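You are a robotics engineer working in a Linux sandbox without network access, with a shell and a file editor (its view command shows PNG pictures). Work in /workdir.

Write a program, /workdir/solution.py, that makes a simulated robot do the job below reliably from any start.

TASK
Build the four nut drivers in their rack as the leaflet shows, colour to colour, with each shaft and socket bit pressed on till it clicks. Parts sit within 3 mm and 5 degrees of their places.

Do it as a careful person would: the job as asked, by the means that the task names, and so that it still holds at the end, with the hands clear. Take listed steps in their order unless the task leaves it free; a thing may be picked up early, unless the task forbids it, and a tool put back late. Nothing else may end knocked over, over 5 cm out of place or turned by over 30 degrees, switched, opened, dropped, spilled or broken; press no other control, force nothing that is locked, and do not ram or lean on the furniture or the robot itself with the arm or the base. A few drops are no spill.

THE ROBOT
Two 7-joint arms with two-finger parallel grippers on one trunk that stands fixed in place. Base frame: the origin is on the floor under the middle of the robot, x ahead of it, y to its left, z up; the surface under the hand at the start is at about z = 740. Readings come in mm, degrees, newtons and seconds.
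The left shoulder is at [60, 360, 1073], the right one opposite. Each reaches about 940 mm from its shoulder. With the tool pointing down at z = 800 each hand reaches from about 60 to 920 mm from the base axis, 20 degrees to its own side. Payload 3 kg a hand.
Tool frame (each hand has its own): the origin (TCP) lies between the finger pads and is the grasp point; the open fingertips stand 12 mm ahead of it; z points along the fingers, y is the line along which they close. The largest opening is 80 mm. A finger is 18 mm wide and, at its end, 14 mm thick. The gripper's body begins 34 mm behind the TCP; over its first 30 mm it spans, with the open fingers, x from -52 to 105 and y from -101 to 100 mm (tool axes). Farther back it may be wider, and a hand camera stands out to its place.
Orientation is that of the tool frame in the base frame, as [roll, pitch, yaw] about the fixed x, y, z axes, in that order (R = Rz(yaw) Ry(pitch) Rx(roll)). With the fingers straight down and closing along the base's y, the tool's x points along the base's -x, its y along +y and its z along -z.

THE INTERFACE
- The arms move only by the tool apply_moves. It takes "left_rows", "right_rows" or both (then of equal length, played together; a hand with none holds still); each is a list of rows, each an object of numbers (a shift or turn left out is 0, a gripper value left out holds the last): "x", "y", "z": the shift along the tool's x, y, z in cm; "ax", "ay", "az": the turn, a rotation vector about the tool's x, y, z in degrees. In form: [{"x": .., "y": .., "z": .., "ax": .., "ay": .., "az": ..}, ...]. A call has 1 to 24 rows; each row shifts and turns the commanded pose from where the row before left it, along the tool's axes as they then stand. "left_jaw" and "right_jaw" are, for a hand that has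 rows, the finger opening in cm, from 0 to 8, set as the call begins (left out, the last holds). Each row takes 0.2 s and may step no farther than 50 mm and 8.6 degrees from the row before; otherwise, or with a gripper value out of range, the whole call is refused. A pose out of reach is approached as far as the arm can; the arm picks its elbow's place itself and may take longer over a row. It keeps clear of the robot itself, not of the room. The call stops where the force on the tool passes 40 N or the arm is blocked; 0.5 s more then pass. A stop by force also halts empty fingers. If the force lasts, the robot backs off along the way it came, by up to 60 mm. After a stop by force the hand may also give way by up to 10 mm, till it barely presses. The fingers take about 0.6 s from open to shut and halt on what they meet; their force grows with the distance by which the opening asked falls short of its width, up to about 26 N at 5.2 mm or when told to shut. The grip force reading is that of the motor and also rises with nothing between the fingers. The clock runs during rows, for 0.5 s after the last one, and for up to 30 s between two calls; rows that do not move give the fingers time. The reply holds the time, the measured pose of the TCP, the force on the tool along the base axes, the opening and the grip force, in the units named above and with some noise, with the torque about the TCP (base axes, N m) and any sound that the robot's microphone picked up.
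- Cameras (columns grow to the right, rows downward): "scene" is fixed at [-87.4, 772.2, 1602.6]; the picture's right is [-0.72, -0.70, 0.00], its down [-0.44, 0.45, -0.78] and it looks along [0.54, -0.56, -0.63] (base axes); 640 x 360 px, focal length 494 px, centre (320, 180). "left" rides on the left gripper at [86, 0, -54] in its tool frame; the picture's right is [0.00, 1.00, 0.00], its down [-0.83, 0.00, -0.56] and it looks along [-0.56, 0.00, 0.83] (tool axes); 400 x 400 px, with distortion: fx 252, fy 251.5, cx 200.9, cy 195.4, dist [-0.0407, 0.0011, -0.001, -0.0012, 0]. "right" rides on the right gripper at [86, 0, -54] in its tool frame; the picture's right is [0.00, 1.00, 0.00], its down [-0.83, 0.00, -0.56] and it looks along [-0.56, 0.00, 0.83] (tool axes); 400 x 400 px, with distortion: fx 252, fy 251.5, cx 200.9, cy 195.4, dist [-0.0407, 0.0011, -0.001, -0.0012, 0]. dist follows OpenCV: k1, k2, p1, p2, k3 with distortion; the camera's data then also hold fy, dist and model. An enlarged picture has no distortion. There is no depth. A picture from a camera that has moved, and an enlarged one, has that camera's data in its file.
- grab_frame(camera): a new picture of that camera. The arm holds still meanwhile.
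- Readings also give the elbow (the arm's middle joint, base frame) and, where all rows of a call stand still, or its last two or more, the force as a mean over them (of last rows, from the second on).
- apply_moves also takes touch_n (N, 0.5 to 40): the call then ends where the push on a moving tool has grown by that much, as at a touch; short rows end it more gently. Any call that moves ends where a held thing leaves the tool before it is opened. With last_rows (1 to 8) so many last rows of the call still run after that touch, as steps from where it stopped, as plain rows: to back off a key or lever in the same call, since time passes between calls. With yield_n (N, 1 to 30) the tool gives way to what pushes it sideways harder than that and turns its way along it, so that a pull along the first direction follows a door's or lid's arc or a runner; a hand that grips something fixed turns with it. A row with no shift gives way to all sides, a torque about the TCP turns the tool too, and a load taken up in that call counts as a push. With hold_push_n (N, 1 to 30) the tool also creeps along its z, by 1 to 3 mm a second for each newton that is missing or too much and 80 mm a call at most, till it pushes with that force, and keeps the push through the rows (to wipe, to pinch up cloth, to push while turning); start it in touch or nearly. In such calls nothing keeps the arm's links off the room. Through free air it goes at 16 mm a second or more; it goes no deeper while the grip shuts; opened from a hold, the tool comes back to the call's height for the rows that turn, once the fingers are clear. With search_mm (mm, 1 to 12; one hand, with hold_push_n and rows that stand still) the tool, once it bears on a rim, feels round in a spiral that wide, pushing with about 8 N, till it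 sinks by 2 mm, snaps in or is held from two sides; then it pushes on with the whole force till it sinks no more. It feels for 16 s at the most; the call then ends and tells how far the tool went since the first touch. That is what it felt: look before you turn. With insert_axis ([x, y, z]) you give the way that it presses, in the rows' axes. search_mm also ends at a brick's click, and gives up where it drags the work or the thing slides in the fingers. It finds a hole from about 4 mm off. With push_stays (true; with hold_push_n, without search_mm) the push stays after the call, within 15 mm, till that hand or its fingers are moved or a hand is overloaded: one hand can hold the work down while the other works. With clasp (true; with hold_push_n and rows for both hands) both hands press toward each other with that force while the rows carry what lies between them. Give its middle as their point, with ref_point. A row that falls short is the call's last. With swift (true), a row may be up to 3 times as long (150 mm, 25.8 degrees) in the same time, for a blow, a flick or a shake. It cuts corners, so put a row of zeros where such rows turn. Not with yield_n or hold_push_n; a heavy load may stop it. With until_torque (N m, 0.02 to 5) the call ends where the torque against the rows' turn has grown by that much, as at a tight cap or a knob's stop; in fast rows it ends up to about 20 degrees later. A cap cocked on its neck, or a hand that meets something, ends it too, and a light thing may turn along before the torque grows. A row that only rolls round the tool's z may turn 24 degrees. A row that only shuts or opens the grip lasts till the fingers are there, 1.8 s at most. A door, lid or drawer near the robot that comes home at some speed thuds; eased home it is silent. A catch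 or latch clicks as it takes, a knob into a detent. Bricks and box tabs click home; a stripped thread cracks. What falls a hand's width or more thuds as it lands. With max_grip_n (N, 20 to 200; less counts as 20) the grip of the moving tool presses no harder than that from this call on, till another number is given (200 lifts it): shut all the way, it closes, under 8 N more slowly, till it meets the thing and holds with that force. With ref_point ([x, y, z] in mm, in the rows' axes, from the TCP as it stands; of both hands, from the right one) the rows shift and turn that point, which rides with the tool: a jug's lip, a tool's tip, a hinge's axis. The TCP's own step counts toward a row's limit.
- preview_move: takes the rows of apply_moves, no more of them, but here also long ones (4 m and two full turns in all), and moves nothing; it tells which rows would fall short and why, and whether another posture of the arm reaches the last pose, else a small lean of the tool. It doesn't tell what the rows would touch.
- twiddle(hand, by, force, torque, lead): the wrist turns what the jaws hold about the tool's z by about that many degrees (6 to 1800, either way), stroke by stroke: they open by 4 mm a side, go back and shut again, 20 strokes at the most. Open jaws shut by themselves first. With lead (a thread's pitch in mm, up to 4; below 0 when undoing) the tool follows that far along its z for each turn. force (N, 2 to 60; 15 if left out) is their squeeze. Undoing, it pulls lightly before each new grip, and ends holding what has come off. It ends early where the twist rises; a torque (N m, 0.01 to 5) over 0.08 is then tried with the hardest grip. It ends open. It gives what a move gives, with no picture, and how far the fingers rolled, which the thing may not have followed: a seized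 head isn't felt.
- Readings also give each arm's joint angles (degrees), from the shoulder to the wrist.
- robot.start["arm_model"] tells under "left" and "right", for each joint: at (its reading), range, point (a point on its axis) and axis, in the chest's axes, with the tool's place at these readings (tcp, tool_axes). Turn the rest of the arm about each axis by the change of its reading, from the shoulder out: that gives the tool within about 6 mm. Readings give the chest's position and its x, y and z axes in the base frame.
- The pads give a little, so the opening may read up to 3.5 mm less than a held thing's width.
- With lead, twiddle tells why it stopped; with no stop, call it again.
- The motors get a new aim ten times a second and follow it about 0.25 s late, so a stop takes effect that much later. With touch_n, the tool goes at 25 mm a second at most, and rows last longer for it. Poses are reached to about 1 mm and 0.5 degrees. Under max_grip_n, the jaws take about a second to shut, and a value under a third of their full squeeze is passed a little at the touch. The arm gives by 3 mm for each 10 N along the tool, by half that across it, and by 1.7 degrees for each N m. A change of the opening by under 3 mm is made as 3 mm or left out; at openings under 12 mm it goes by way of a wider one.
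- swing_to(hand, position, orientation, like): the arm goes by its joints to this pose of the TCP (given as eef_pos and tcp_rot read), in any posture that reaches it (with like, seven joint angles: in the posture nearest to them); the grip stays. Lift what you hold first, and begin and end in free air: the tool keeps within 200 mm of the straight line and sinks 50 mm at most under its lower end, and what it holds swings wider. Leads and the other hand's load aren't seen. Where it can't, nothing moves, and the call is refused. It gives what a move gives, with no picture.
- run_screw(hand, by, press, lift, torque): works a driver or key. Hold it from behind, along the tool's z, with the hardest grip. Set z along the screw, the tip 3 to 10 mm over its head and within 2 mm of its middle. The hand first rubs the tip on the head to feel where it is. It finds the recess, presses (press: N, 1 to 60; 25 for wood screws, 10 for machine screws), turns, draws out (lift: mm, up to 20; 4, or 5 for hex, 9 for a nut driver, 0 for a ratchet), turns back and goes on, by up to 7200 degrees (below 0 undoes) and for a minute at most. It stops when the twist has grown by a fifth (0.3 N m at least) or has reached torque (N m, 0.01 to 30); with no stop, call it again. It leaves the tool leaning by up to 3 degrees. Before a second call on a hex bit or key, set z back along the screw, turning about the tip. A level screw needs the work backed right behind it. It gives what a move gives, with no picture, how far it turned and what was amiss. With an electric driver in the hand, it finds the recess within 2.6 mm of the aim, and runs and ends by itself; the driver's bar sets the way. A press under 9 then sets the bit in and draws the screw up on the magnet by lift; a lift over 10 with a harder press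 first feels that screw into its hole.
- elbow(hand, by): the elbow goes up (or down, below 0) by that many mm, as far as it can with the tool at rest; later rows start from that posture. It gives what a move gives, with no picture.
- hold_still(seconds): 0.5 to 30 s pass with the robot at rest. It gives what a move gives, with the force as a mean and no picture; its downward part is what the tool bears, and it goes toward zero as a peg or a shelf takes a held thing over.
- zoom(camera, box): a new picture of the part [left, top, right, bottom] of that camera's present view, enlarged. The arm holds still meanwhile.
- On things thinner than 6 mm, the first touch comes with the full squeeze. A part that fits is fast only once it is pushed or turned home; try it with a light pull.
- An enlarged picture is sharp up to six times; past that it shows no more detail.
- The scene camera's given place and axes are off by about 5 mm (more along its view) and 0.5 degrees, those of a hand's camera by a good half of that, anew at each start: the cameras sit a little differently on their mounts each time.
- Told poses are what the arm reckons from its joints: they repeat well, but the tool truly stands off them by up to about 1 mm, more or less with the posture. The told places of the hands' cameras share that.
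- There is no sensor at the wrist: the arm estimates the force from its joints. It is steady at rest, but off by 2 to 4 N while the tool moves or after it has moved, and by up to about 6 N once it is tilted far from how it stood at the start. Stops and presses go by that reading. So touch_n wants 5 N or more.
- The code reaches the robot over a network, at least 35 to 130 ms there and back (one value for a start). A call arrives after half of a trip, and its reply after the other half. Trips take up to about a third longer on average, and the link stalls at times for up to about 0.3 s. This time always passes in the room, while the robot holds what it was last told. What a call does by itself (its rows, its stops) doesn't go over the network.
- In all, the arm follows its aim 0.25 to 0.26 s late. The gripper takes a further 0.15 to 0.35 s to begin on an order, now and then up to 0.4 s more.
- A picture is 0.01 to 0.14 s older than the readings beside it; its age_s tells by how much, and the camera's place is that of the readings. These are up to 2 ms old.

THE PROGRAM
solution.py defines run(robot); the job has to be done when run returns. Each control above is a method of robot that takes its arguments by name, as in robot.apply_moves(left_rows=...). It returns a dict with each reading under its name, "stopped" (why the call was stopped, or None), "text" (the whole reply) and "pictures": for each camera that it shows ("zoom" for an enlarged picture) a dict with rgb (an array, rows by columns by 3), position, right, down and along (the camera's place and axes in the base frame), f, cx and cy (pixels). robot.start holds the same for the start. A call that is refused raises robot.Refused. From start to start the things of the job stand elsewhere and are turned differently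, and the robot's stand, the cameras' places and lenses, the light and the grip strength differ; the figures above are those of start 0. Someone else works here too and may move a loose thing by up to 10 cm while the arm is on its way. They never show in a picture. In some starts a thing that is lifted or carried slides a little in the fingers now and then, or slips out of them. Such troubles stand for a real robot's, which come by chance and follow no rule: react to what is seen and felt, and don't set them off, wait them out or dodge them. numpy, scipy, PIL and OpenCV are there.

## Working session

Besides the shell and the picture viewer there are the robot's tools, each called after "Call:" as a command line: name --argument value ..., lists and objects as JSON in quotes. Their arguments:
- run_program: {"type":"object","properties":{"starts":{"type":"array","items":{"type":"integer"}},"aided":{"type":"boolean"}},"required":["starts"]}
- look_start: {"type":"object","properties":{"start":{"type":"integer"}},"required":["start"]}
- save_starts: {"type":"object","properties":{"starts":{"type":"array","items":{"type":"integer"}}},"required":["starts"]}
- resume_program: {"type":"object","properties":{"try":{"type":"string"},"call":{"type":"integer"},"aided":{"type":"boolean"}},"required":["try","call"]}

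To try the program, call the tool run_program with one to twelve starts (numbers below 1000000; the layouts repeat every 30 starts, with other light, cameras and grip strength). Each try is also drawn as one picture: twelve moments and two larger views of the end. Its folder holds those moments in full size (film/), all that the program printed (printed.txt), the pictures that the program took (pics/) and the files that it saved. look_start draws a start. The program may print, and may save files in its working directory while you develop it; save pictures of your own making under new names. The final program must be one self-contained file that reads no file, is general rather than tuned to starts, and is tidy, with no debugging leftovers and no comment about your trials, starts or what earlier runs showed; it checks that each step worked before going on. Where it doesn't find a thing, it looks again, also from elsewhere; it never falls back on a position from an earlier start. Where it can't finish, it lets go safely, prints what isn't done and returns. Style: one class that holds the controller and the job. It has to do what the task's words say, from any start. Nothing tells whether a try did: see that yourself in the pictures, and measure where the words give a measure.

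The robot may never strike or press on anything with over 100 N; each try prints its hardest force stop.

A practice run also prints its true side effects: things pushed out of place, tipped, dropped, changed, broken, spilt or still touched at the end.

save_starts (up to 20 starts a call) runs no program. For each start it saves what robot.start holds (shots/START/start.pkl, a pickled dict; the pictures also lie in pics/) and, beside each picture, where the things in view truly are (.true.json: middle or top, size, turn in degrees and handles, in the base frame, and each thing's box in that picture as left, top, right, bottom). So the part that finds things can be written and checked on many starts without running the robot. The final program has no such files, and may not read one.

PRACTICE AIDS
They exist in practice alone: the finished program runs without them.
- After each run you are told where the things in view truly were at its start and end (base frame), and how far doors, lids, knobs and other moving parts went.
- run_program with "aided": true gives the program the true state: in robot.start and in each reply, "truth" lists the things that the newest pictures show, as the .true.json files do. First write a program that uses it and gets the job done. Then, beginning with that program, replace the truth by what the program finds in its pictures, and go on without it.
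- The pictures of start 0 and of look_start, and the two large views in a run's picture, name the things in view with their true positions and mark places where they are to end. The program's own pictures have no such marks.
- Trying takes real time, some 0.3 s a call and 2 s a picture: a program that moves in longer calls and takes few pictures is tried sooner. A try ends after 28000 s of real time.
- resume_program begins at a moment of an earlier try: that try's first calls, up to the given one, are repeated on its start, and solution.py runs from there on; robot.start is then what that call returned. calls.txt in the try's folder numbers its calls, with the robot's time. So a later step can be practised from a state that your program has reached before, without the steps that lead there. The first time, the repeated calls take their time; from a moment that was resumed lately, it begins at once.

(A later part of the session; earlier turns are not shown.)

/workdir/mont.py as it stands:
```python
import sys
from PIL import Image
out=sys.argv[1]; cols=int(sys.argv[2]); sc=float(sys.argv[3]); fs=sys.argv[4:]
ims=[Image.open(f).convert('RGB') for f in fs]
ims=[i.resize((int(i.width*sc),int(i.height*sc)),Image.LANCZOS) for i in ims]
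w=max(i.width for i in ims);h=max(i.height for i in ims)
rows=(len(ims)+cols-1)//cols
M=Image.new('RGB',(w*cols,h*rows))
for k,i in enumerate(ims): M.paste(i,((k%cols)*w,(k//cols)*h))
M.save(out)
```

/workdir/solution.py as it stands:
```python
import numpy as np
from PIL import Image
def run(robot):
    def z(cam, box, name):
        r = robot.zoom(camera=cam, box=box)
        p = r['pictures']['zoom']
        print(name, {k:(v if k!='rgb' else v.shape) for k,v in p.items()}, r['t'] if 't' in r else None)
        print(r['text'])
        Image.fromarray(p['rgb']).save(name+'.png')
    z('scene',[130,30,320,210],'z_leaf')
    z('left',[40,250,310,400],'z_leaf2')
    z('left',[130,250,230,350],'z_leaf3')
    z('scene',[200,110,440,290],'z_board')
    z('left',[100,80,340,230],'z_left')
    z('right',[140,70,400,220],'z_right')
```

View /tmp/m.png

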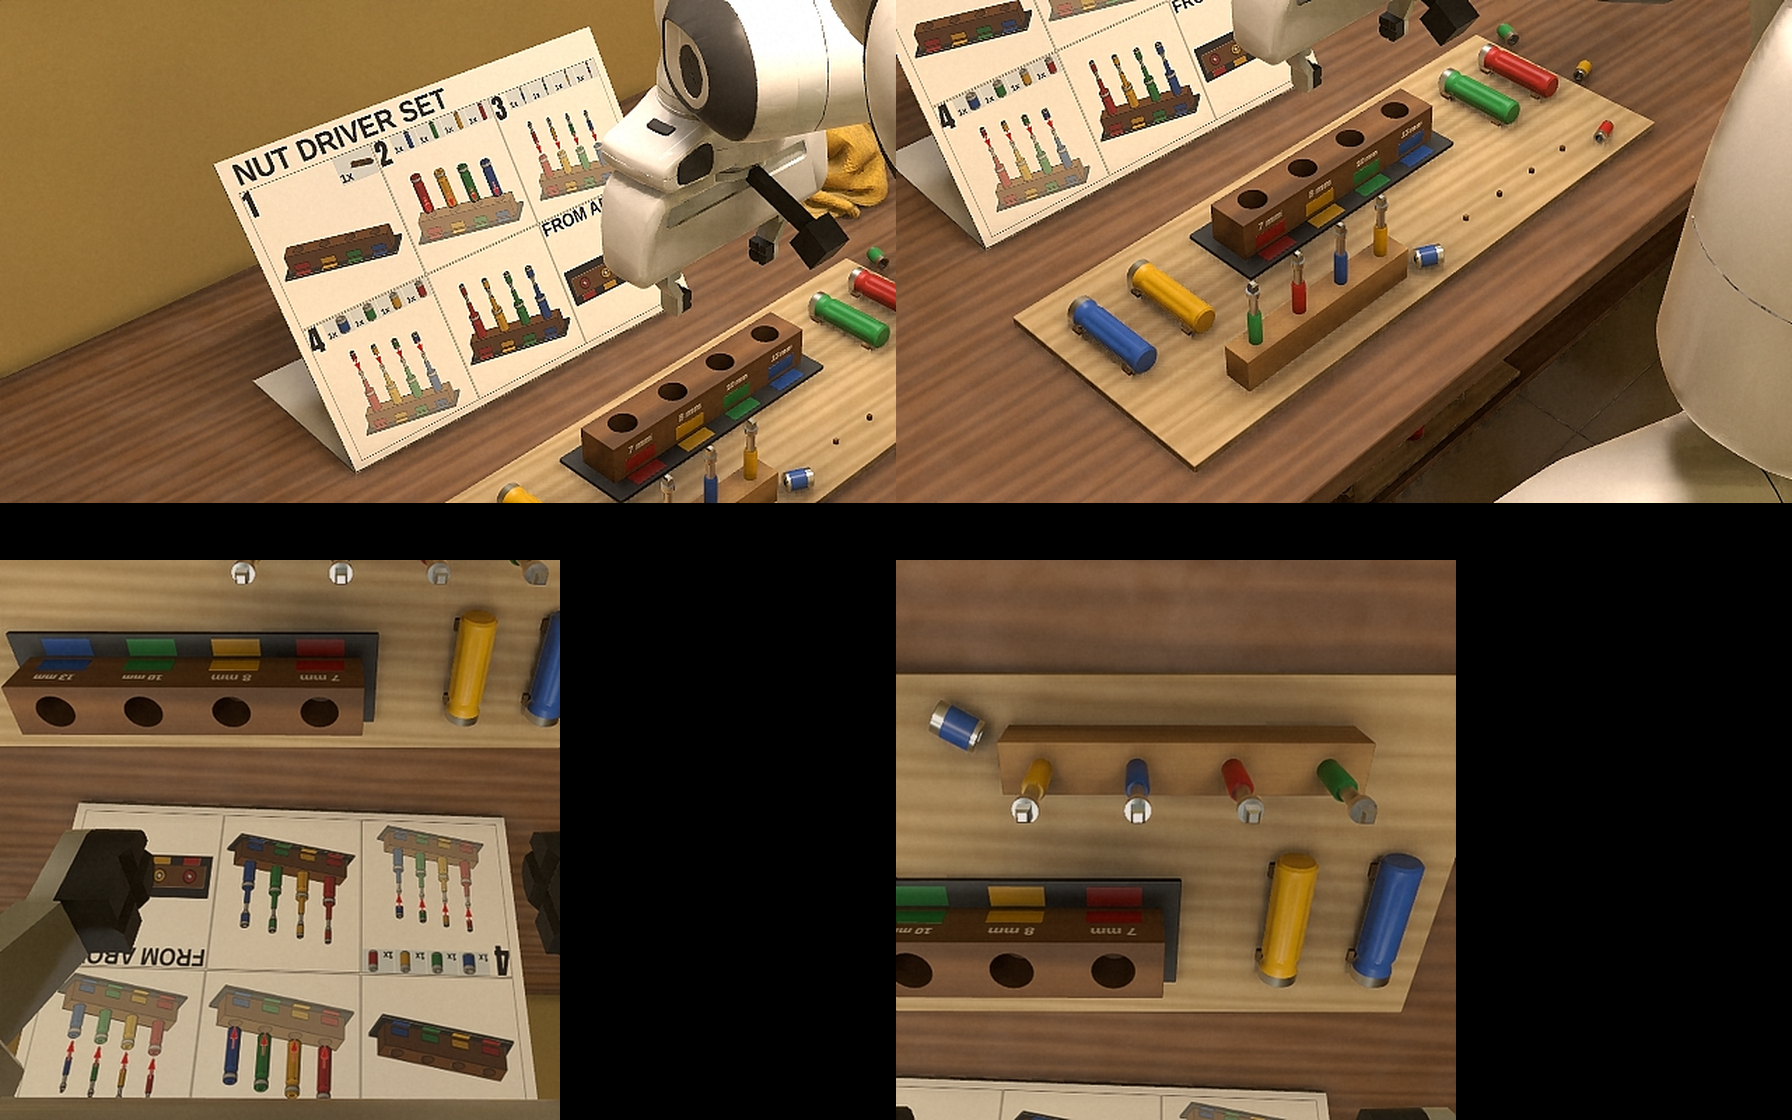

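```bash
cd /workdir; cat > lib0.py <<'E'
import numpy as np, json
from PIL import Image
from scipy.spatial.transform import Rotation as Rot
def unit(v):
    v=np.asarray(v,float); return v/np.linalg.norm(v)
def frame(z,y):
    z=unit(z); y=np.asarray(y,float); y=unit(y-z*(y@z)); return np.column_stack([np.cross(y,z),y,z])
def rot(ax,deg): return Rot.from_rotvec(unit(ax)*np.radians(deg)).as_matrix()
DOWN=frame([0,0,-1],[0,1,0])
CAM_P=np.array([86,0,-54.]); CAM_A=unit([-0.5614,0,0.8275])
class Dev:
    def __init__(s,robot):
        s.r=robot; s.last=dict(robot.start); s.n=0
    def pose(s,h):
        return np.array(s.last[h+'_eef_pos'],float), Rot.from_euler('xyz',s.last[h+'_tcp_rot'],degrees=True).as_matrix()
    def upd(s,r):
        s.last.update({k:v for k,v in r.items() if k!='pictures'}); return r
    def rows(s,p0,R0,p,R,step=45,turn=8):
        rv=Rot.from_matrix(R0.T@R).as_rotvec(degrees=True)
        n=max(1,int(np.ceil(max(np.linalg.norm(p-p0)/step,np.linalg.norm(rv)/turn))))
        out=[];Rc=R0
        for i in range(n):
            d=Rc.T@(p-p0)/n/10
            out.append(dict(x=d[0],y=d[1],z=d[2],ax=rv[0]/n,ay=rv[1]/n,az=rv[2]/n))
            Rc=Rc@Rot.from_rotvec(rv/n,degrees=True).as_matrix()
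        return [{k:float(v) for k,v in r.items()} for r in out]
    def move(s,h,p,R=None,step=45,turn=8,jaw=None,pad=0,quiet=False,**kw):
        p0,R0=s.pose(h); p=np.array(p,float)
        if R is None: R=R0
        rows=s.rows(p0,R0,p,R,step,turn)+[{'x':0}]*pad
        if jaw is not None: kw[h+'_jaw']=jaw/10
        for i in range(0,len(rows),24):
            r=s.upd(s.r.apply_moves(**{h+'_rows':rows[i:i+24]},**kw))
            if r['stopped']: break
        p1,R1=s.pose(h)
        if not quiet: print(h,'t',r['t'],'to',p.round(1),'err',(p1-p).round(1),'rot',Rot.from_matrix(R.T@R1).as_rotvec(degrees=True).round(1),'F',r[h+'_contact_force'],'w',r[h+'_width'],'J',r[h+'_joint angles'],r['stopped'],list(r.get('pictures',{})))
        return r
    def grip(s,h,w,**kw):
        r=s.upd(s.r.apply_moves(**{h+'_rows':[{'x':0}],h+'_jaw':w/10},**kw))
        print('grip',h,w,r[h+'_width'],r[h+'_gripper_force'],r[h+'_contact_force'],r['t'])
        return r
    def camframe(s,h):
        p,R=s.pose(h)
        return p+R@CAM_P,R@np.array([0,1,0.]),R@np.array([-0.8275,0,-0.5614]),R@CAM_A
    def save(s,p,name):
        Image.fromarray(p['rgb']).save(name+'.png')
        json.dump({k:(v.tolist() if hasattr(v,'tolist') else v) for k,v in p.items() if k!='rgb'},open(name+'.json','w'))
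    def grab(s,c,name):
        p=s.r.grab_frame(camera=c)['pictures'][c]; s.save(p,name); return p
    def zoomat(s,c,P,half,name):
        if c=='scene':
            q=s.r.start['pictures']['scene']; o,r,d,a=q['position'],q['right'],q['down'],q['along']; f,cx,cy=q['f'],320,180;W,H=640,360
        else:
            o,r,d,a=s.camframe(c); f,cx,cy=252,200,198;W,H=400,400
        v=np.array(P,float)-o; z=v@a
        u,w=cx+f*(v@r)/z,cy+f*(v@d)/z; k=f*half/z
        box=[max(0,u-k),max(0,w-k),min(W,u+k),min(H,w+k)]
        res=s.r.zoom(camera=c,box=[int(round(b)) for b in box]); p=res['pictures']['zoom']; s.save(p,name); return p
    def lookat(s,h,P,dirn,dist,yax=(0,1,0),**kw):
        dirn=unit(dirn); C=frame(dirn,yax)
        Rc=frame(CAM_A,[0,1,0]); R=C@Rc.T
        p=np.array(P,float)-dirn*dist-R@CAM_P
        return s.move(h,p,R,**kw)
E
cat > e1.py <<'E'
def run(robot):
    d=Dev(robot)
    # leaflet
    d.move('right',[450,-300,1100],DOWN)
    d.zoomat('scene',[880,90,880],150,'a_leaf')
    d.lookat('left',[880,90,880],[1,0,-0.75],330)
    d.grab('left','a_leaf1')
    for i,(y,z,x) in enumerate([(220,930,915),(90,930,910),(-40,930,905),(220,810,855),(90,810,850),(-40,810,845)]):
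        d.zoomat('left',[x,y,z],75,'a_leaf_%d'%i)
    d.lookat('left',[520,140,848],[0.02,0,-1],150)
    d.grab('left','b0')
    d.zoomat('left',[520,140,848],15,'b1')
    d.zoomat('left',[520,190,848],15,'b2')
    d.lookat('left',[645,120,795],[0.02,0,-1],190)
    d.grab('left','b3')
    d.zoomat('left',[645,120,795],30,'b4')
    d.lookat('left',[630,240,762],[0.02,0,-1],190)
    d.zoomat('left',[630,240,762],55,'b5')
    d.lookat('right',[505,42,758],[0.2,1,-1.2],200,yax=[-1,0,0])
    d.zoomat('right',[505,42,758],20,'c0')
    d.zoomat('right',[520,90,815],45,'c1')
    d.grab('right','c2')
    d.lookat('right',[504,-227,755],[0,1,-1.2],160,yax=[-1,0,0])
    d.zoomat('right',[504,-227,755],20,'c3')
    d.lookat('right',[504,-227,755],[0.01,0,-1],160)
    d.zoomat('right',[504,-227,755],20,'c4')
    d.lookat('right',[504,-227,755],[0,-1,-1.2],160,yax=[1,0,0])
    d.zoomat('right',[504,-227,755],20,'c5')
    d.grab('scene','c6')
E
cat lib0.py e1.py > solution.py
```

```text
(no output)
```

Call:
run_program --starts '[0]'

```text
start 0: the program ran to its end; ended at 21 s after 30 calls; force stops 0; side effects: none; picture: runs/005_start0/film.png
truly, at the start (base frame, mm): red driver handle middle [630.0, -245.0, 762.0], turned -90.0 degrees; yellow driver handle middle [630.0, 240.0, 762.0], turned -90.0 degrees; green driver handle middle [630.0, -180.0, 762.0], turned -90.0 degrees; blue driver handle middle [630.0, 305.0, 762.0], turned -90.0 degrees; red driver shaft middle [520.0, 190.0, 800.0], turned -90.0 degrees; red socket bit middle [504.0, -227.0, 755.0], turned 94.0 degrees; yellow driver shaft middle [520.0, 90.0, 800.0], turned -90.0 degrees; yellow socket bit middle [592.0, -312.0, 747.0], turned 107.0 degrees; green driver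 shaft middle [520.0, 240.0, 800.0], turned -90.0 degrees; green socket bit middle [695.0, -311.0, 748.0], turned 158.0 degrees; blue driver shaft middle [520.0, 140.0, 800.0], turned -90.0 degrees; blue socket bit middle [505.0, 42.0, 758.0], turned -104.0 degrees; driver board middle [600.0, 30.0, 762.0], turned -90.0 degrees; driver rack middle [645.0, 30.0, 772.0], turned -90.0 degrees; nut driver leaflet middle [902.0, 92.0, 873.0], turned -93.0 degrees
truly, at the end (base frame, mm): red driver handle middle [630.0, -245.0, 762.0], turned -90.0 degrees; yellow driver handle middle [630.0, 240.0, 762.0], turned -90.0 degrees; green driver handle middle [630.0, -180.0, 762.0], turned -90.0 degrees; blue driver handle middle [630.0, 305.0, 762.0], turned -90.0 degrees; red driver shaft middle [520.0, 190.0, 800.0], turned -90.0 degrees; red socket bit middle [504.0, -227.0, 755.0], turned 94.0 degrees; yellow driver shaft middle [520.0, 90.0, 800.0], turned -90.0 degrees; yellow socket bit middle [592.0, -312.0, 747.0], turned 107.0 degrees; green driver shaft middle [520.0, 240.0, 800.0], turned -90.0 degrees; green socket bit middle [695.0, -311.0, 748.0], turned 158.0 degrees; blue driver shaft middle [520.0, 140.0, 800.0], turned -90.0 degrees; blue socket bit middle [505.0, 42.0, 758.0], turned -104.0 degrees; driver rack middle [645.0, 30.0, 772.0], turned -90.0 degrees; driver board middle [600.0, 30.0, 762.0], turned -90.0 degrees; nut driver leaflet middle [902.0, 92.0, 873.0], turned -93.0 degrees
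right t 0.9 to [ 450. -300. 1100.] err [-0.1 -0.4 -0.8] rot [-0.1 -0.1 -0. ] F [0.7, -0.2, -0.7] w 80.1 J [4.9, -28.6, 3.4, 143.0, 1.9, 65.4, 7.0] None []
left t 2.8 to [ 714.9   90.  1054.9] err [0.1 0.3 0. ] rot [-0.2  0.2  0. ] F [-1.0, 0.3, 0.0] w 80.1 J [20.8, 20.4, 3.2, 98.5, -12.5, 44.5, 31.4] None []
left t 5.8 to [559.7 140.  905.8] err [ 0.7 -0.6  0.5] rot [ 0.2 -0.6  0.1] F [1.8, 0.0, 0.3] w 80.1 J [12.8, 29.5, 8.2, 100.6, 7.4, 80.6, 17.8] None []
left t 7.5 to [683.9 120.  892.8] err [-0.1  0.4 -0.2] rot [-0.   0.3 -0.1] F [0.8, 0.6, -0.2] w 80.1 J [14.2, 58.5, 6.9, 52.3, 4.7, 101.1, 19.2] None []
left t 8.9 to [668.9 240.  859.8] err [-0.1 -0.4 -0.8] rot [0.2 0.2 0.2] F [1.1, -0.2, 1.1] w 80.1 J [6.5, 48.6, 4.1, 74.7, 2.7, 89.5, 9.2] None []
right t 11.9 to [491.4   5.4 865.7] err [-0.5  0.3  1. ] rot [ 0.1  0.1 -0.2] F [-0.9, -0.2, 0.7] w 80.1 J [24.6, 19.6, 14.8, 129.8, -11.3, 23.5, -37.6] None []
right t 14.1 to [ 504.  -238.5  832.6] err [-0.8 -0.7 -1.6] rot [-0.2 -0.3  0.1] F [-0.6, -0.4, -0.4] w 80.1 J [-6.1, 13.5, 19.6, 145.9, 4.0, 20.2, -80.8] None []
right t 17.4 to [ 544.2 -227.   822.4] err [0.5 0.  0.2] rot [ 0.1 -0.1  0.2] F [-1.4, 0.6, -0.1] w 80.1 J [11.2, 32.4, 1.8, 109.7, 6.5, 70.8, 9.2] None []
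right t 20.7 to [ 504.  -215.5  832.6] err [-0.2  0.5 -0. ] rot [-0.1  0.3  0.1] F [-1.1, 0.3, -0.8] w 80.1 J [37.5, 14.4, -17.7, 142.6, -1.7, 25.4, 111.9] None []
```

```bash
cd /workdir/runs/005_start0; python3 ../../mont.py /tmp/m.png 3 1.3 a_leaf_[0-5].png;  python3 ../../mont.py /tmp/m2.png 4 1 b[1-5].png c[0-5].png
```

```text
(no output)
```

View /tmp/m.png

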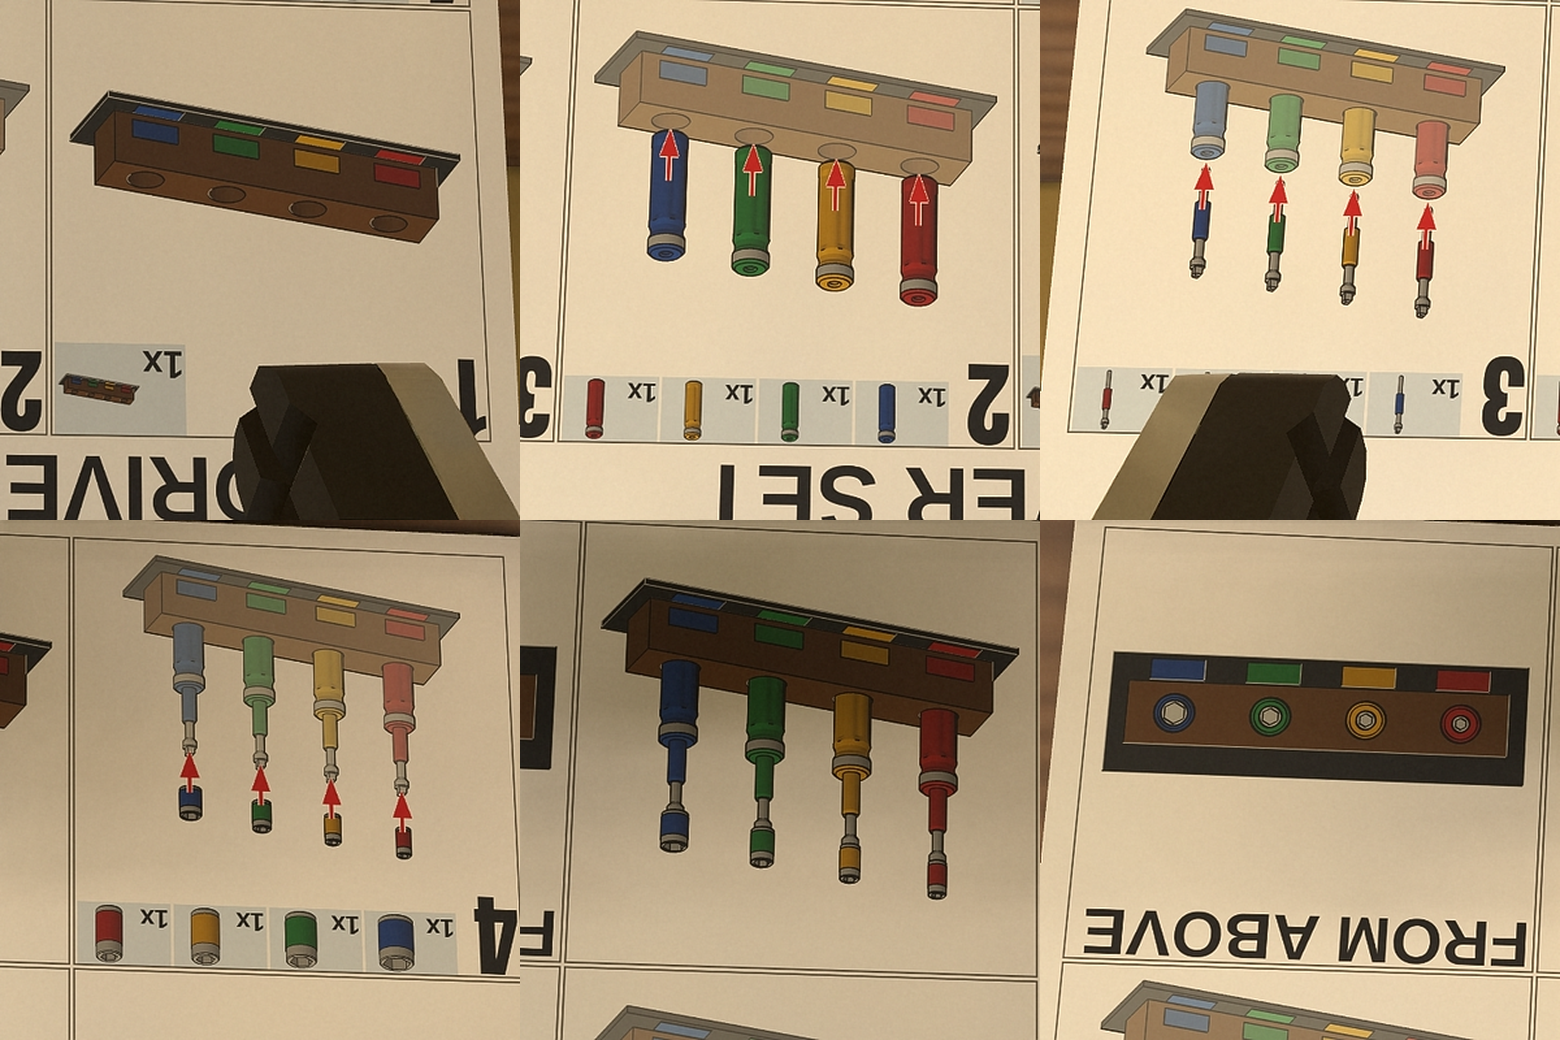

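View /tmp/m2.png

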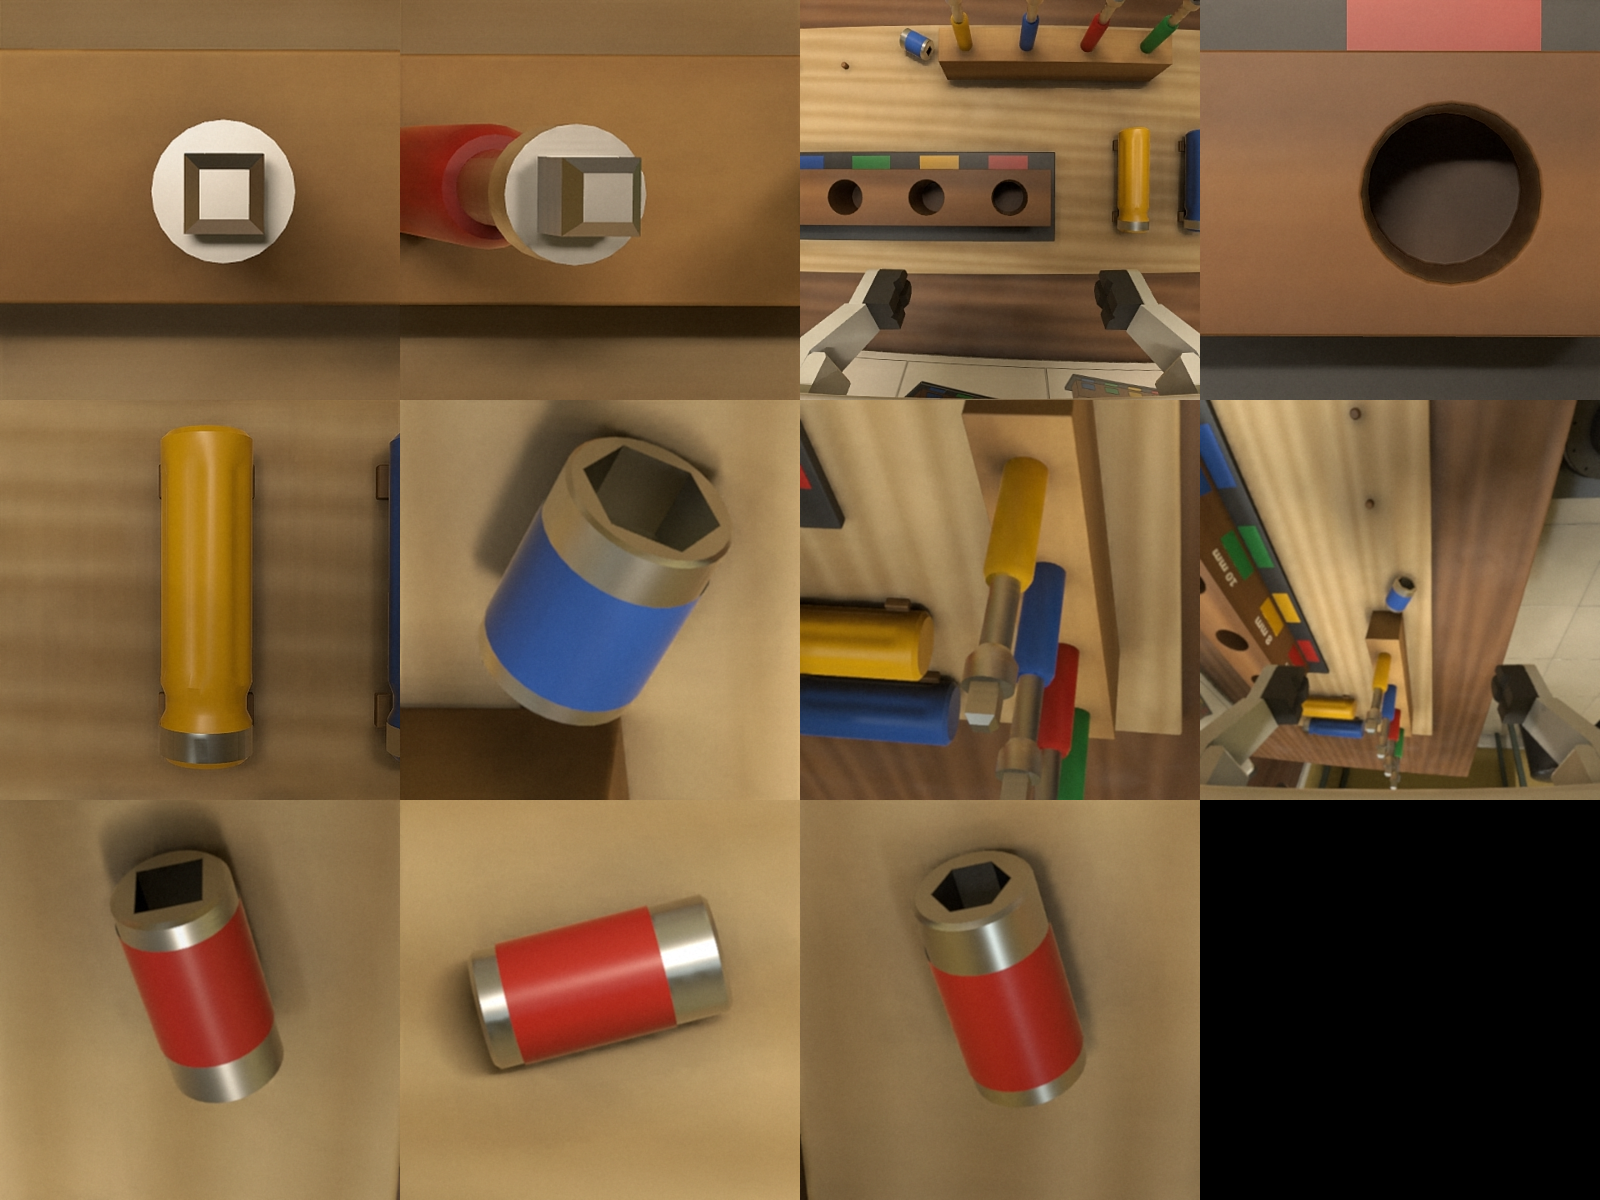

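```bash
cd /workdir; cat > e2.py <<'E'
def run(robot):
    d=Dev(robot)
    # look at left fingers with the right camera
    d.move('left',[520,60,1000],DOWN)
    d.lookat('right',[520,60,1000],[0,1,-0.05],260,yax=[-1,0,0])
    d.grab('right','a0')
    d.zoomat('right',[520,100,1005],30,'a1')
    d.zoomat('right',[520,60,1040],130,'a2')
    d.move('left',[520,60,1000],rot([0,0,1],-35)@DOWN)
    d.zoomat('right',[520+23,60+33,1005],25,'a3')
    d.move('left',[520,60,1000],rot([0,0,1],-90)@DOWN)
    d.zoomat('right',[520,60,1040],130,'a4')
    d.zoomat('right',[560,60,1005],25,'a5')
    d.grip('left',0)
    d.zoomat('right',[520,60,1005],25,'a6')
    d.zoomat('right',[520,60,1040],130,'a7')
    p,R=d.pose('left')
    d.zoomat('left',p,20,'a8')
    d.grip('left',25)
    d.zoomat('left',p,25,'a9')
    # shaft
    d.move('left',[520,90,900],DOWN)
    d.move('left',[520,90,812],DOWN)
    d.grip('left',0)
    d.move('left',[520,90,900],DOWN,step=20)
    d.move('left',[520,60,1040],DOWN)
    d.zoomat('right',[520,60,1030],60,'b0')
    d.zoomat('right',[520,60,985],15,'b1')
    d.move('left',[520,60,1040],rot([1,0,0],-50)@DOWN)
    p,R=d.pose('left')
    d.zoomat('right',p+R[:,2]*55,15,'b2')
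    d.zoomat('left',p+R[:,2]*25,50,'b3')
    d.grab('left','b4')
    d.move('left',[520,200,1040],DOWN)
    d.lookat('right',[676,-245,762],[-1,0,-1.0],170,yax=[0,1,0])
    d.zoomat('right',[676,-245,762],20,'b5')
    d.zoomat('right',[676,-180,762],20,'b6')
    d.grab('scene','c6')
E
cat lib0.py e2.py > solution.py
```

```text
(no output)
```

Call:
run_program --starts '[0]'

```text
start 0: the program ran to its end; ended at 28 s after 32 calls; force stops 0; side effects: nd shaft1 is still touched; picture: runs/006_start0/film.png
truly, at the start (base frame, mm): red driver handle middle [630.0, -245.0, 762.0], turned -90.0 degrees; yellow driver handle middle [630.0, 240.0, 762.0], turned -90.0 degrees; green driver handle middle [630.0, -180.0, 762.0], turned -90.0 degrees; blue driver handle middle [630.0, 305.0, 762.0], turned -90.0 degrees; red driver shaft middle [520.0, 190.0, 800.0], turned -90.0 degrees; red socket bit middle [504.0, -227.0, 755.0], turned 94.0 degrees; yellow driver shaft middle [520.0, 90.0, 800.0], turned -90.0 degrees; yellow socket bit middle [592.0, -312.0, 747.0], turned 107.0 degrees; green driver shaft middle [520.0, 240.0, 800.0], turned -90.0 degrees; green socket bit middle [695.0, -311.0, 748.0], turned 158.0 degrees; blue driver shaft middle [520.0, 140.0, 800.0], turned -90.0 degrees; blue socket bit middle [505.0, 42.0, 758.0], turned -104.0 degrees; driver board middle [600.0, 30.0, 762.0], turned -90.0 degrees; driver rack middle [645.0, 30.0, 772.0], turned -90.0 degrees; nut driver leaflet middle [902.0, 92.0, 873.0], turned -93.0 degrees
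truly, at the end (base frame, mm): red driver handle middle [630.0, -245.0, 762.0], turned -90.0 degrees; yellow driver handle middle [630.0, 240.0, 762.0], turned -90.0 degrees; green driver handle middle [630.0, -180.0, 762.0], turned -90.0 degrees; blue driver handle middle [630.0, 305.0, 762.0], turned -90.0 degrees; red driver shaft middle [520.0, 190.0, 800.0], turned -90.0 degrees; red socket bit middle [504.0, -227.0, 755.0], turned 94.0 degrees; yellow driver shaft middle [519.0, 200.0, 1026.0], turned -90.0 degrees; yellow socket bit middle [592.0, -312.0, 747.0], turned 107.0 degrees; green driver shaft middle [520.0, 240.0, 800.0], turned -90.0 degrees; green socket bit middle [695.0, -311.0, 748.0], turned 158.0 degrees; blue driver shaft middle [520.0, 140.0, 800.0], turned -90.0 degrees; blue socket bit middle [505.0, 42.0, 758.0], turned -104.0 degrees; driver rack middle [645.0, 30.0, 772.0], turned -90.0 degrees; driver board middle [600.0, 30.0, 762.0], turned -90.0 degrees; yellow t-shirt middle [873.0, -420.0, 772.0], its own corners (two of the hem, then the upper outer ends) [[794.0, -425.0, 741.0], [866.0, -416.0, 741.0], [922.0, -519.0, 741.0], [818.0, -343.0, 741.0]], the middle of its top edge [957.0, -443.0, 745.0], 20% lying open; nut driver leaflet middle [902.0, 92.0, 873.0], turned -93.0 degrees
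left t 1.0 to [ 520.   60. 1000.] err [ 0.  -0.4 -0.1] rot [-0.2  0.1 -0.1] F [-0.1, 0.7, 0.7] w 80.1 J [24.1, 5.1, 9.2, 123.3, -1.2, 51.8, 34.1] None []
right t 4.1 to [ 520.  -104.8 1049.1] err [-0.1 -0.3  0.6] rot [-0.1 -0.  -0.1] F [-2.0, -1.4, 0.3] w 80.1 J [33.2, -5.3, -16.1, 135.8, 66.9, 54.4, -117.7] None []
left t 6.1 to [ 520.   60. 1000.] err [ 0.5  0.2 -0.8] rot [0.1 0.1 0.4] F [0.4, 0.2, 0.1] w 80.1 J [22.4, 5.1, 10.7, 123.4, -1.1, 51.7, -1.6] None []
left t 8.2 to [ 520.   60. 1000.] err [-0.1 -0.1  0.1] rot [-0.2 -0.2 -0. ] F [0.9, 1.1, 0.4] w 80.1 J [20.0, 4.8, 13.2, 123.8, -1.3, 51.2, -56.0] None []
grip left 0 0.0 20.5 [0.0, 0.4, 0.6] 10.3
grip left 25 25.1 0.1 [0.0, 0.4, 0.5] 11.9
left t 15.0 to [520.  90. 900.] err [0.3 0.3 0.4] rot [-0.3  0.1 -0.1] F [0.9, 0.4, 1.6] w 25.1 J [24.7, 12.5, 5.6, 130.3, -2.3, 37.5, 32.1] None []
left t 15.9 to [520.  90. 812.] err [-0.1  0.6  1.4] rot [ 0.  -0.1  0.1] F [0.0, 0.2, 4.3] w 25.1 J [25.3, 23.8, 4.6, 130.3, -4.5, 26.0, 33.4] None []
grip left 0 11.0 25.9 [1.4, 0.8, 3.8] 17.1
left t 18.7 to [520.  90. 900.] err [-0.2  0.2 -0.9] rot [-0.1 -0.1  0.1] F [1.1, 0.2, -1.3] w 11.0 J [24.5, 12.5, 5.9, 130.7, -2.4, 36.8, 32.0] None []
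left t 20.0 to [ 520.   60. 1040.] err [0.5 0.  0. ] rot [-0.   0.3  0.1] F [0.6, -0.2, -0.4] w 11.0 J [25.4, 2.2, 7.7, 120.5, -0.2, 57.6, 33.1] None []
left t 22.3 to [ 520.   60. 1040.] err [ 0.3 -0.3 -0.4] rot [-0.1 -0.1  0.2] F [1.9, 2.0, -0.1] w 11.0 J [21.7, -2.0, 1.8, 133.3, 68.1, 49.1, -24.5] None []
left t 24.7 to [ 520.  200. 1040.] err [-0.5  0.3  0.1] rot [ 0.4  0.1 -0.3] F [-0.5, -1.3, -0.1] w 11.0 J [13.5, -8.4, 5.4, 133.0, 1.5, 55.3, 18.2] None []
right t 28.0 to [ 759.4 -245.   787.6] err [-80.7  47.6  87.5] rot [  8.4 -33.3 -35.2] F [-1.1, 2.1, 1.3] w 80.1 J [16.5, 72.8, -17.9, 31.7, 26.0, 121.7, -26.2] None []
```

```bash
cd /workdir/runs/006_start0; python3 ../../mont.py /tmp/m.png 4 1 a[1-9].png b[0-6].png
```

```text
(no output)
```

View /tmp/m.png

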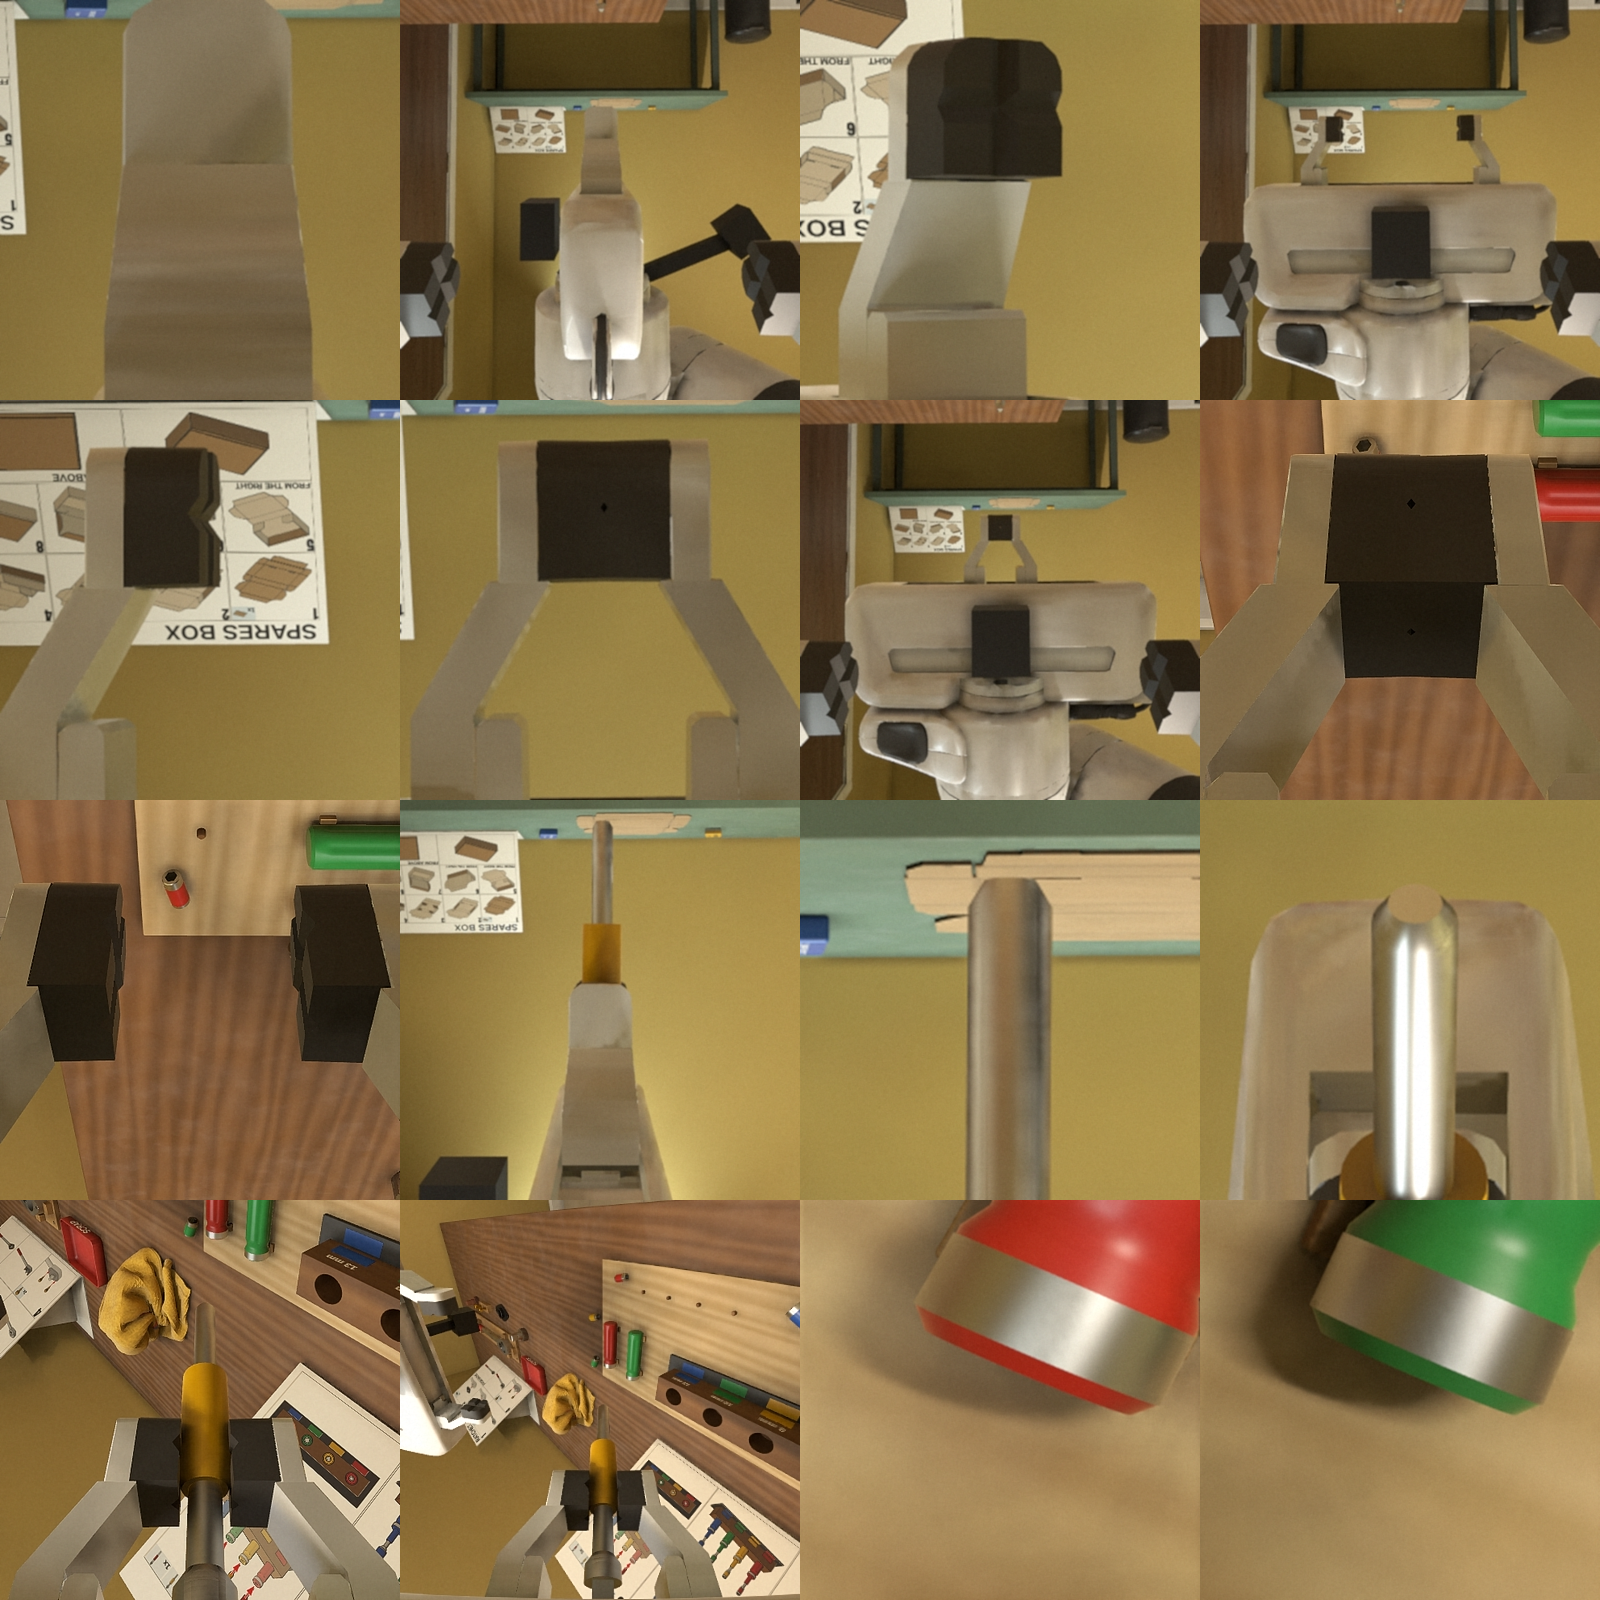

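```bash
cd /workdir; cat > truth.py <<'E'
import json,pickle,numpy as np
def truth(s):
    T={}
    for c in ('scene','left','right'):
        for t in json.load(open(f'/workdir/shots/{s}/pics/000_{c}.true.json'))['things']: T[t['name']]=t
    return T
def start(s): return pickle.load(open(f'/workdir/shots/{s}/start.pkl','rb'))
E
cat > plot.py <<'E'
from truth import *
import cv2
S=1.7
im=np.full((800,1500,3),255,np.uint8)
def P(x,y): return (int(750-y*S),int(400-x*S))
def rect(x0,x1,y0,y1,c): cv2.rectangle(im,P(x0,y0),P(x1,y1),c,1)
rect(-120,120,-315,315,(0,0,0)); rect(3,87,-140,140,(0,0,0)); rect(23,67,-120,120,(0,0,0)); rect(-90,-70,40,230,(0,0,0))
for y in (-275,-210,210,275): rect(-16,76,y-13,y+13,(90,90,90))
for y in (60,110,160,210): cv2.circle(im,P(-80,y),10,(0,0,0),1)
for y in (-90,-30,30,90): cv2.circle(im,P(45,y),22,(0,0,0),1)
C=dict(red=(0,0,255),yellow=(0,180,220),green=(0,160,0),blue=(255,0,0))
for s in range(30):
    T=truth(s); b=np.array(T['driver rack']['centre'])-[45,0,0]
    for c in C:
        t=T[c+' socket bit']; p=np.array(t['centre'])-b; a=np.radians(t['yaw']-90); d=np.array([np.cos(a),np.sin(a)])*12
        cv2.line(im,P(*(p[:2]-d)),P(*(p[:2]+d)),C[c],4); cv2.putText(im,str(s)+('*' if t['tilt']!=90 else ''),(P(*p[:2])[0]+8,P(*p[:2])[1]-6),0,0.45,(0,0,0))
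    if 'nut driver leaflet' in T:
        t=T['nut driver leaflet']; p=np.array(t['centre'])-b; a=np.radians(t['yaw']); u=np.array([np.cos(a),np.sin(a)]); v=np.array([-u[1],u[0]])
        cv2.line(im,P(*(p[:2]-u*210-v*96)),P(*(p[:2]+u*210-v*96)),(200,200,200),1)
cv2.imwrite('/tmp/m.png',im)
E
python3 plot.py; python3 -c "
from truth import *
ims=[]
import cv2
for s in (2,5,9,12,16,19,23,26,28):
    ims.append(start(s)['pictures']['scene']['rgb'])
cv2.imwrite('/tmp/m2.png',np.vstack([np.hstack(ims[i:i+3]) for i in (0,3,6)])[...,::-1])
for s in range(32): print(s,start(s)['pictures']['scene']['position'],start(s)['pictures']['scene']['f'],start(s)['pictures']['left']['f'],start(s)['left_eef_pos'],start(s)['right_eef_pos'],start(s)['chest position'])
"
```

```text
0 [ -87.4  772.2 1602.6] 494.5 252.0 [510.5, 138.3, 1026.5] [514.7, -247.4, 1069.4] [0.0, -0.2, 1073.1]
1 [  18.4  903.4 1567.6] 494.5 252.0 [570.9, 287.8, 1076.0] [560.0, -95.9, 1023.7] [-0.2, -0.0, 1073.1]
2 [  267.  -1000.5  1524.1] 494.5 252.0 [551.6, 415.8, 1061.8] [529.4, -151.0, 1043.9] [-0.0, -0.1, 1072.9]
3 [  40.5 -619.2 1385.4] 464.7 252.0 [680.2, 138.3, 1036.5] [534.1, -293.1, 1001.7] [-0.0, 0.1, 1073.1]
4 [ 110.1 -113.9 1716.3] 392.0 252.0 [499.7, 152.3, 1059.0] [609.5, -328.9, 1024.9] [-0.1, -0.1, 1072.9]
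5 [ -80.   221.5 1357.7] 494.5 252.0 [408.8, 36.9, 1072.2] [529.1, -374.2, 1057.6] [0.0, 0.0, 1073.0]
6 [ 255.6 -641.5 1496.7] 472.6 252.0 [511.2, 206.6, 1002.5] [659.8, -216.0, 1106.9] [0.2, 0.0, 1072.9]
7 [ 159.2  591.6 1442. ] 449.4 252.0 [525.3, 164.1, 1056.8] [519.4, -219.0, 1043.0] [-0.1, -0.2, 1073.0]
8 [ 151.6  482.  1506.9] 494.5 252.0 [407.6, 49.3, 1081.0] [444.0, -318.0, 1082.9] [-0.1, 0.1, 1073.1]
9 [ 408.2  409.1 1644.3] 428.9 252.0 [405.7, 65.0, 1094.5] [450.5, -318.1, 1076.5] [0.1, -0.1, 1073.0]
10 [  82.5 -909.9 1563.2] 494.5 252.0 [595.0, 136.0, 1057.2] [551.2, -245.7, 1058.7] [-0.1, -0.1, 1073.1]
11 [  -6.6 -688.7 1363.5] 494.5 252.0 [500.2, 134.2, 1065.4] [601.6, -281.5, 1003.5] [-0.1, -0.1, 1073.1]
12 [ 422.4 -941.3 1643.7] 494.5 252.0 [507.2, 207.7, 1043.5] [525.5, -253.1, 1083.3] [-0.0, 0.0, 1072.8]
13 [ 141.8 -594.  1449. ] 394.4 252.0 [671.8, 188.4, 1048.5] [573.1, -337.7, 1102.6] [0.0, -0.1, 1073.0]
14 [ 148.8 -824.  1688.7] 494.5 252.0 [569.1, 279.3, 1007.2] [524.7, -156.0, 1104.3] [0.0, -0.1, 1072.9]
15 [ 255.4   -9.3 1761.1] 426.1 252.0 [630.7, 200.9, 1099.1] [614.9, -279.3, 1015.3] [0.0, -0.1, 1073.0]
16 [ -30.6 -760.4 1577.1] 494.5 252.0 [457.4, 401.1, 1036.7] [410.0, -31.6, 1107.2] [0.1, -0.1, 1073.2]
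17 [ 421.2  596.7 1387.6] 429.5 252.0 [574.0, 145.9, 1099.9] [535.2, -260.9, 1088.5] [0.0, -0.1, 1073.0]
18 [ 238.2 -788.4 1431. ] 494.5 252.0 [520.8, 204.5, 1011.1] [520.5, -199.4, 1071.4] [-0.0, -0.1, 1073.0]
19 [ 263.1  -11.5 1714.6] 368.0 252.0 [535.7, 190.7, 1098.7] [568.9, -355.4, 1008.2] [-0.0, 0.0, 1073.0]
20 [ -39.6 -784.1 1375.7] 482.7 252.0 [659.2, 126.1, 1101.2] [541.7, -276.2, 1053.4] [-0.0, -0.1, 1073.1]
21 [ 109.4 -720.  1413. ] 478.4 252.0 [569.7, 140.5, 1009.6] [563.9, -300.2, 1026.3] [-0.1, 0.1, 1072.8]
22 [  12.4 -676.6 1384. ] 494.2 252.0 [408.1, 46.1, 1087.9] [520.9, -425.3, 1104.7] [0.0, -0.0, 1073.0]
23 [ 178.5  557.8 1393.6] 396.3 252.0 [406.9, 58.0, 1092.9] [403.1, -369.5, 1106.0] [0.1, 0.1, 1073.1]
24 [ 124.6  253.  1736.7] 437.6 252.0 [455.5, 446.8, 1065.1] [478.8, -73.8, 1031.2] [0.1, -0.0, 1073.0]
25 [ 180.7 -635.  1368.1] 438.1 252.0 [520.9, 137.4, 1023.6] [516.6, -271.5, 1092.4] [0.1, 0.1, 1073.0]
26 [ 143.  -640.5 1320.7] 405.8 252.0 [505.3, 337.2, 1094.4] [514.2, -185.6, 1063.2] [-0.2, 0.0, 1073.0]
27 [ 167.9  560.6 1412.4] 480.1 252.0 [648.2, 213.9, 1072.4] [494.7, -187.2, 1105.4] [-0.1, -0.0, 1073.1]
28 [ 329.9  687.6 1446. ] 424.3 252.0 [624.0, 302.8, 1070.5] [586.5, -269.3, 1102.3] [-0.0, 0.1, 1073.0]
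29 [ 138.5  597.3 1416.6] 476.7 252.0 [581.4, 317.9, 1101.6] [619.2, -241.6, 1026.6] [0.1, 0.1, 1073.0]
30 [ 142.1  554.  1438.9] 494.5 252.0 [506.9, 196.4, 1084.7] [561.5, -225.5, 1016.7] [-0.1, 0.1, 1073.0]
31 [ 201.3   13.7 1708.2] 452.1 252.0 [535.1, 268.6, 1014.2] [681.1, -129.4, 1022.5] [-0.0, -0.1, 1073.1]
```

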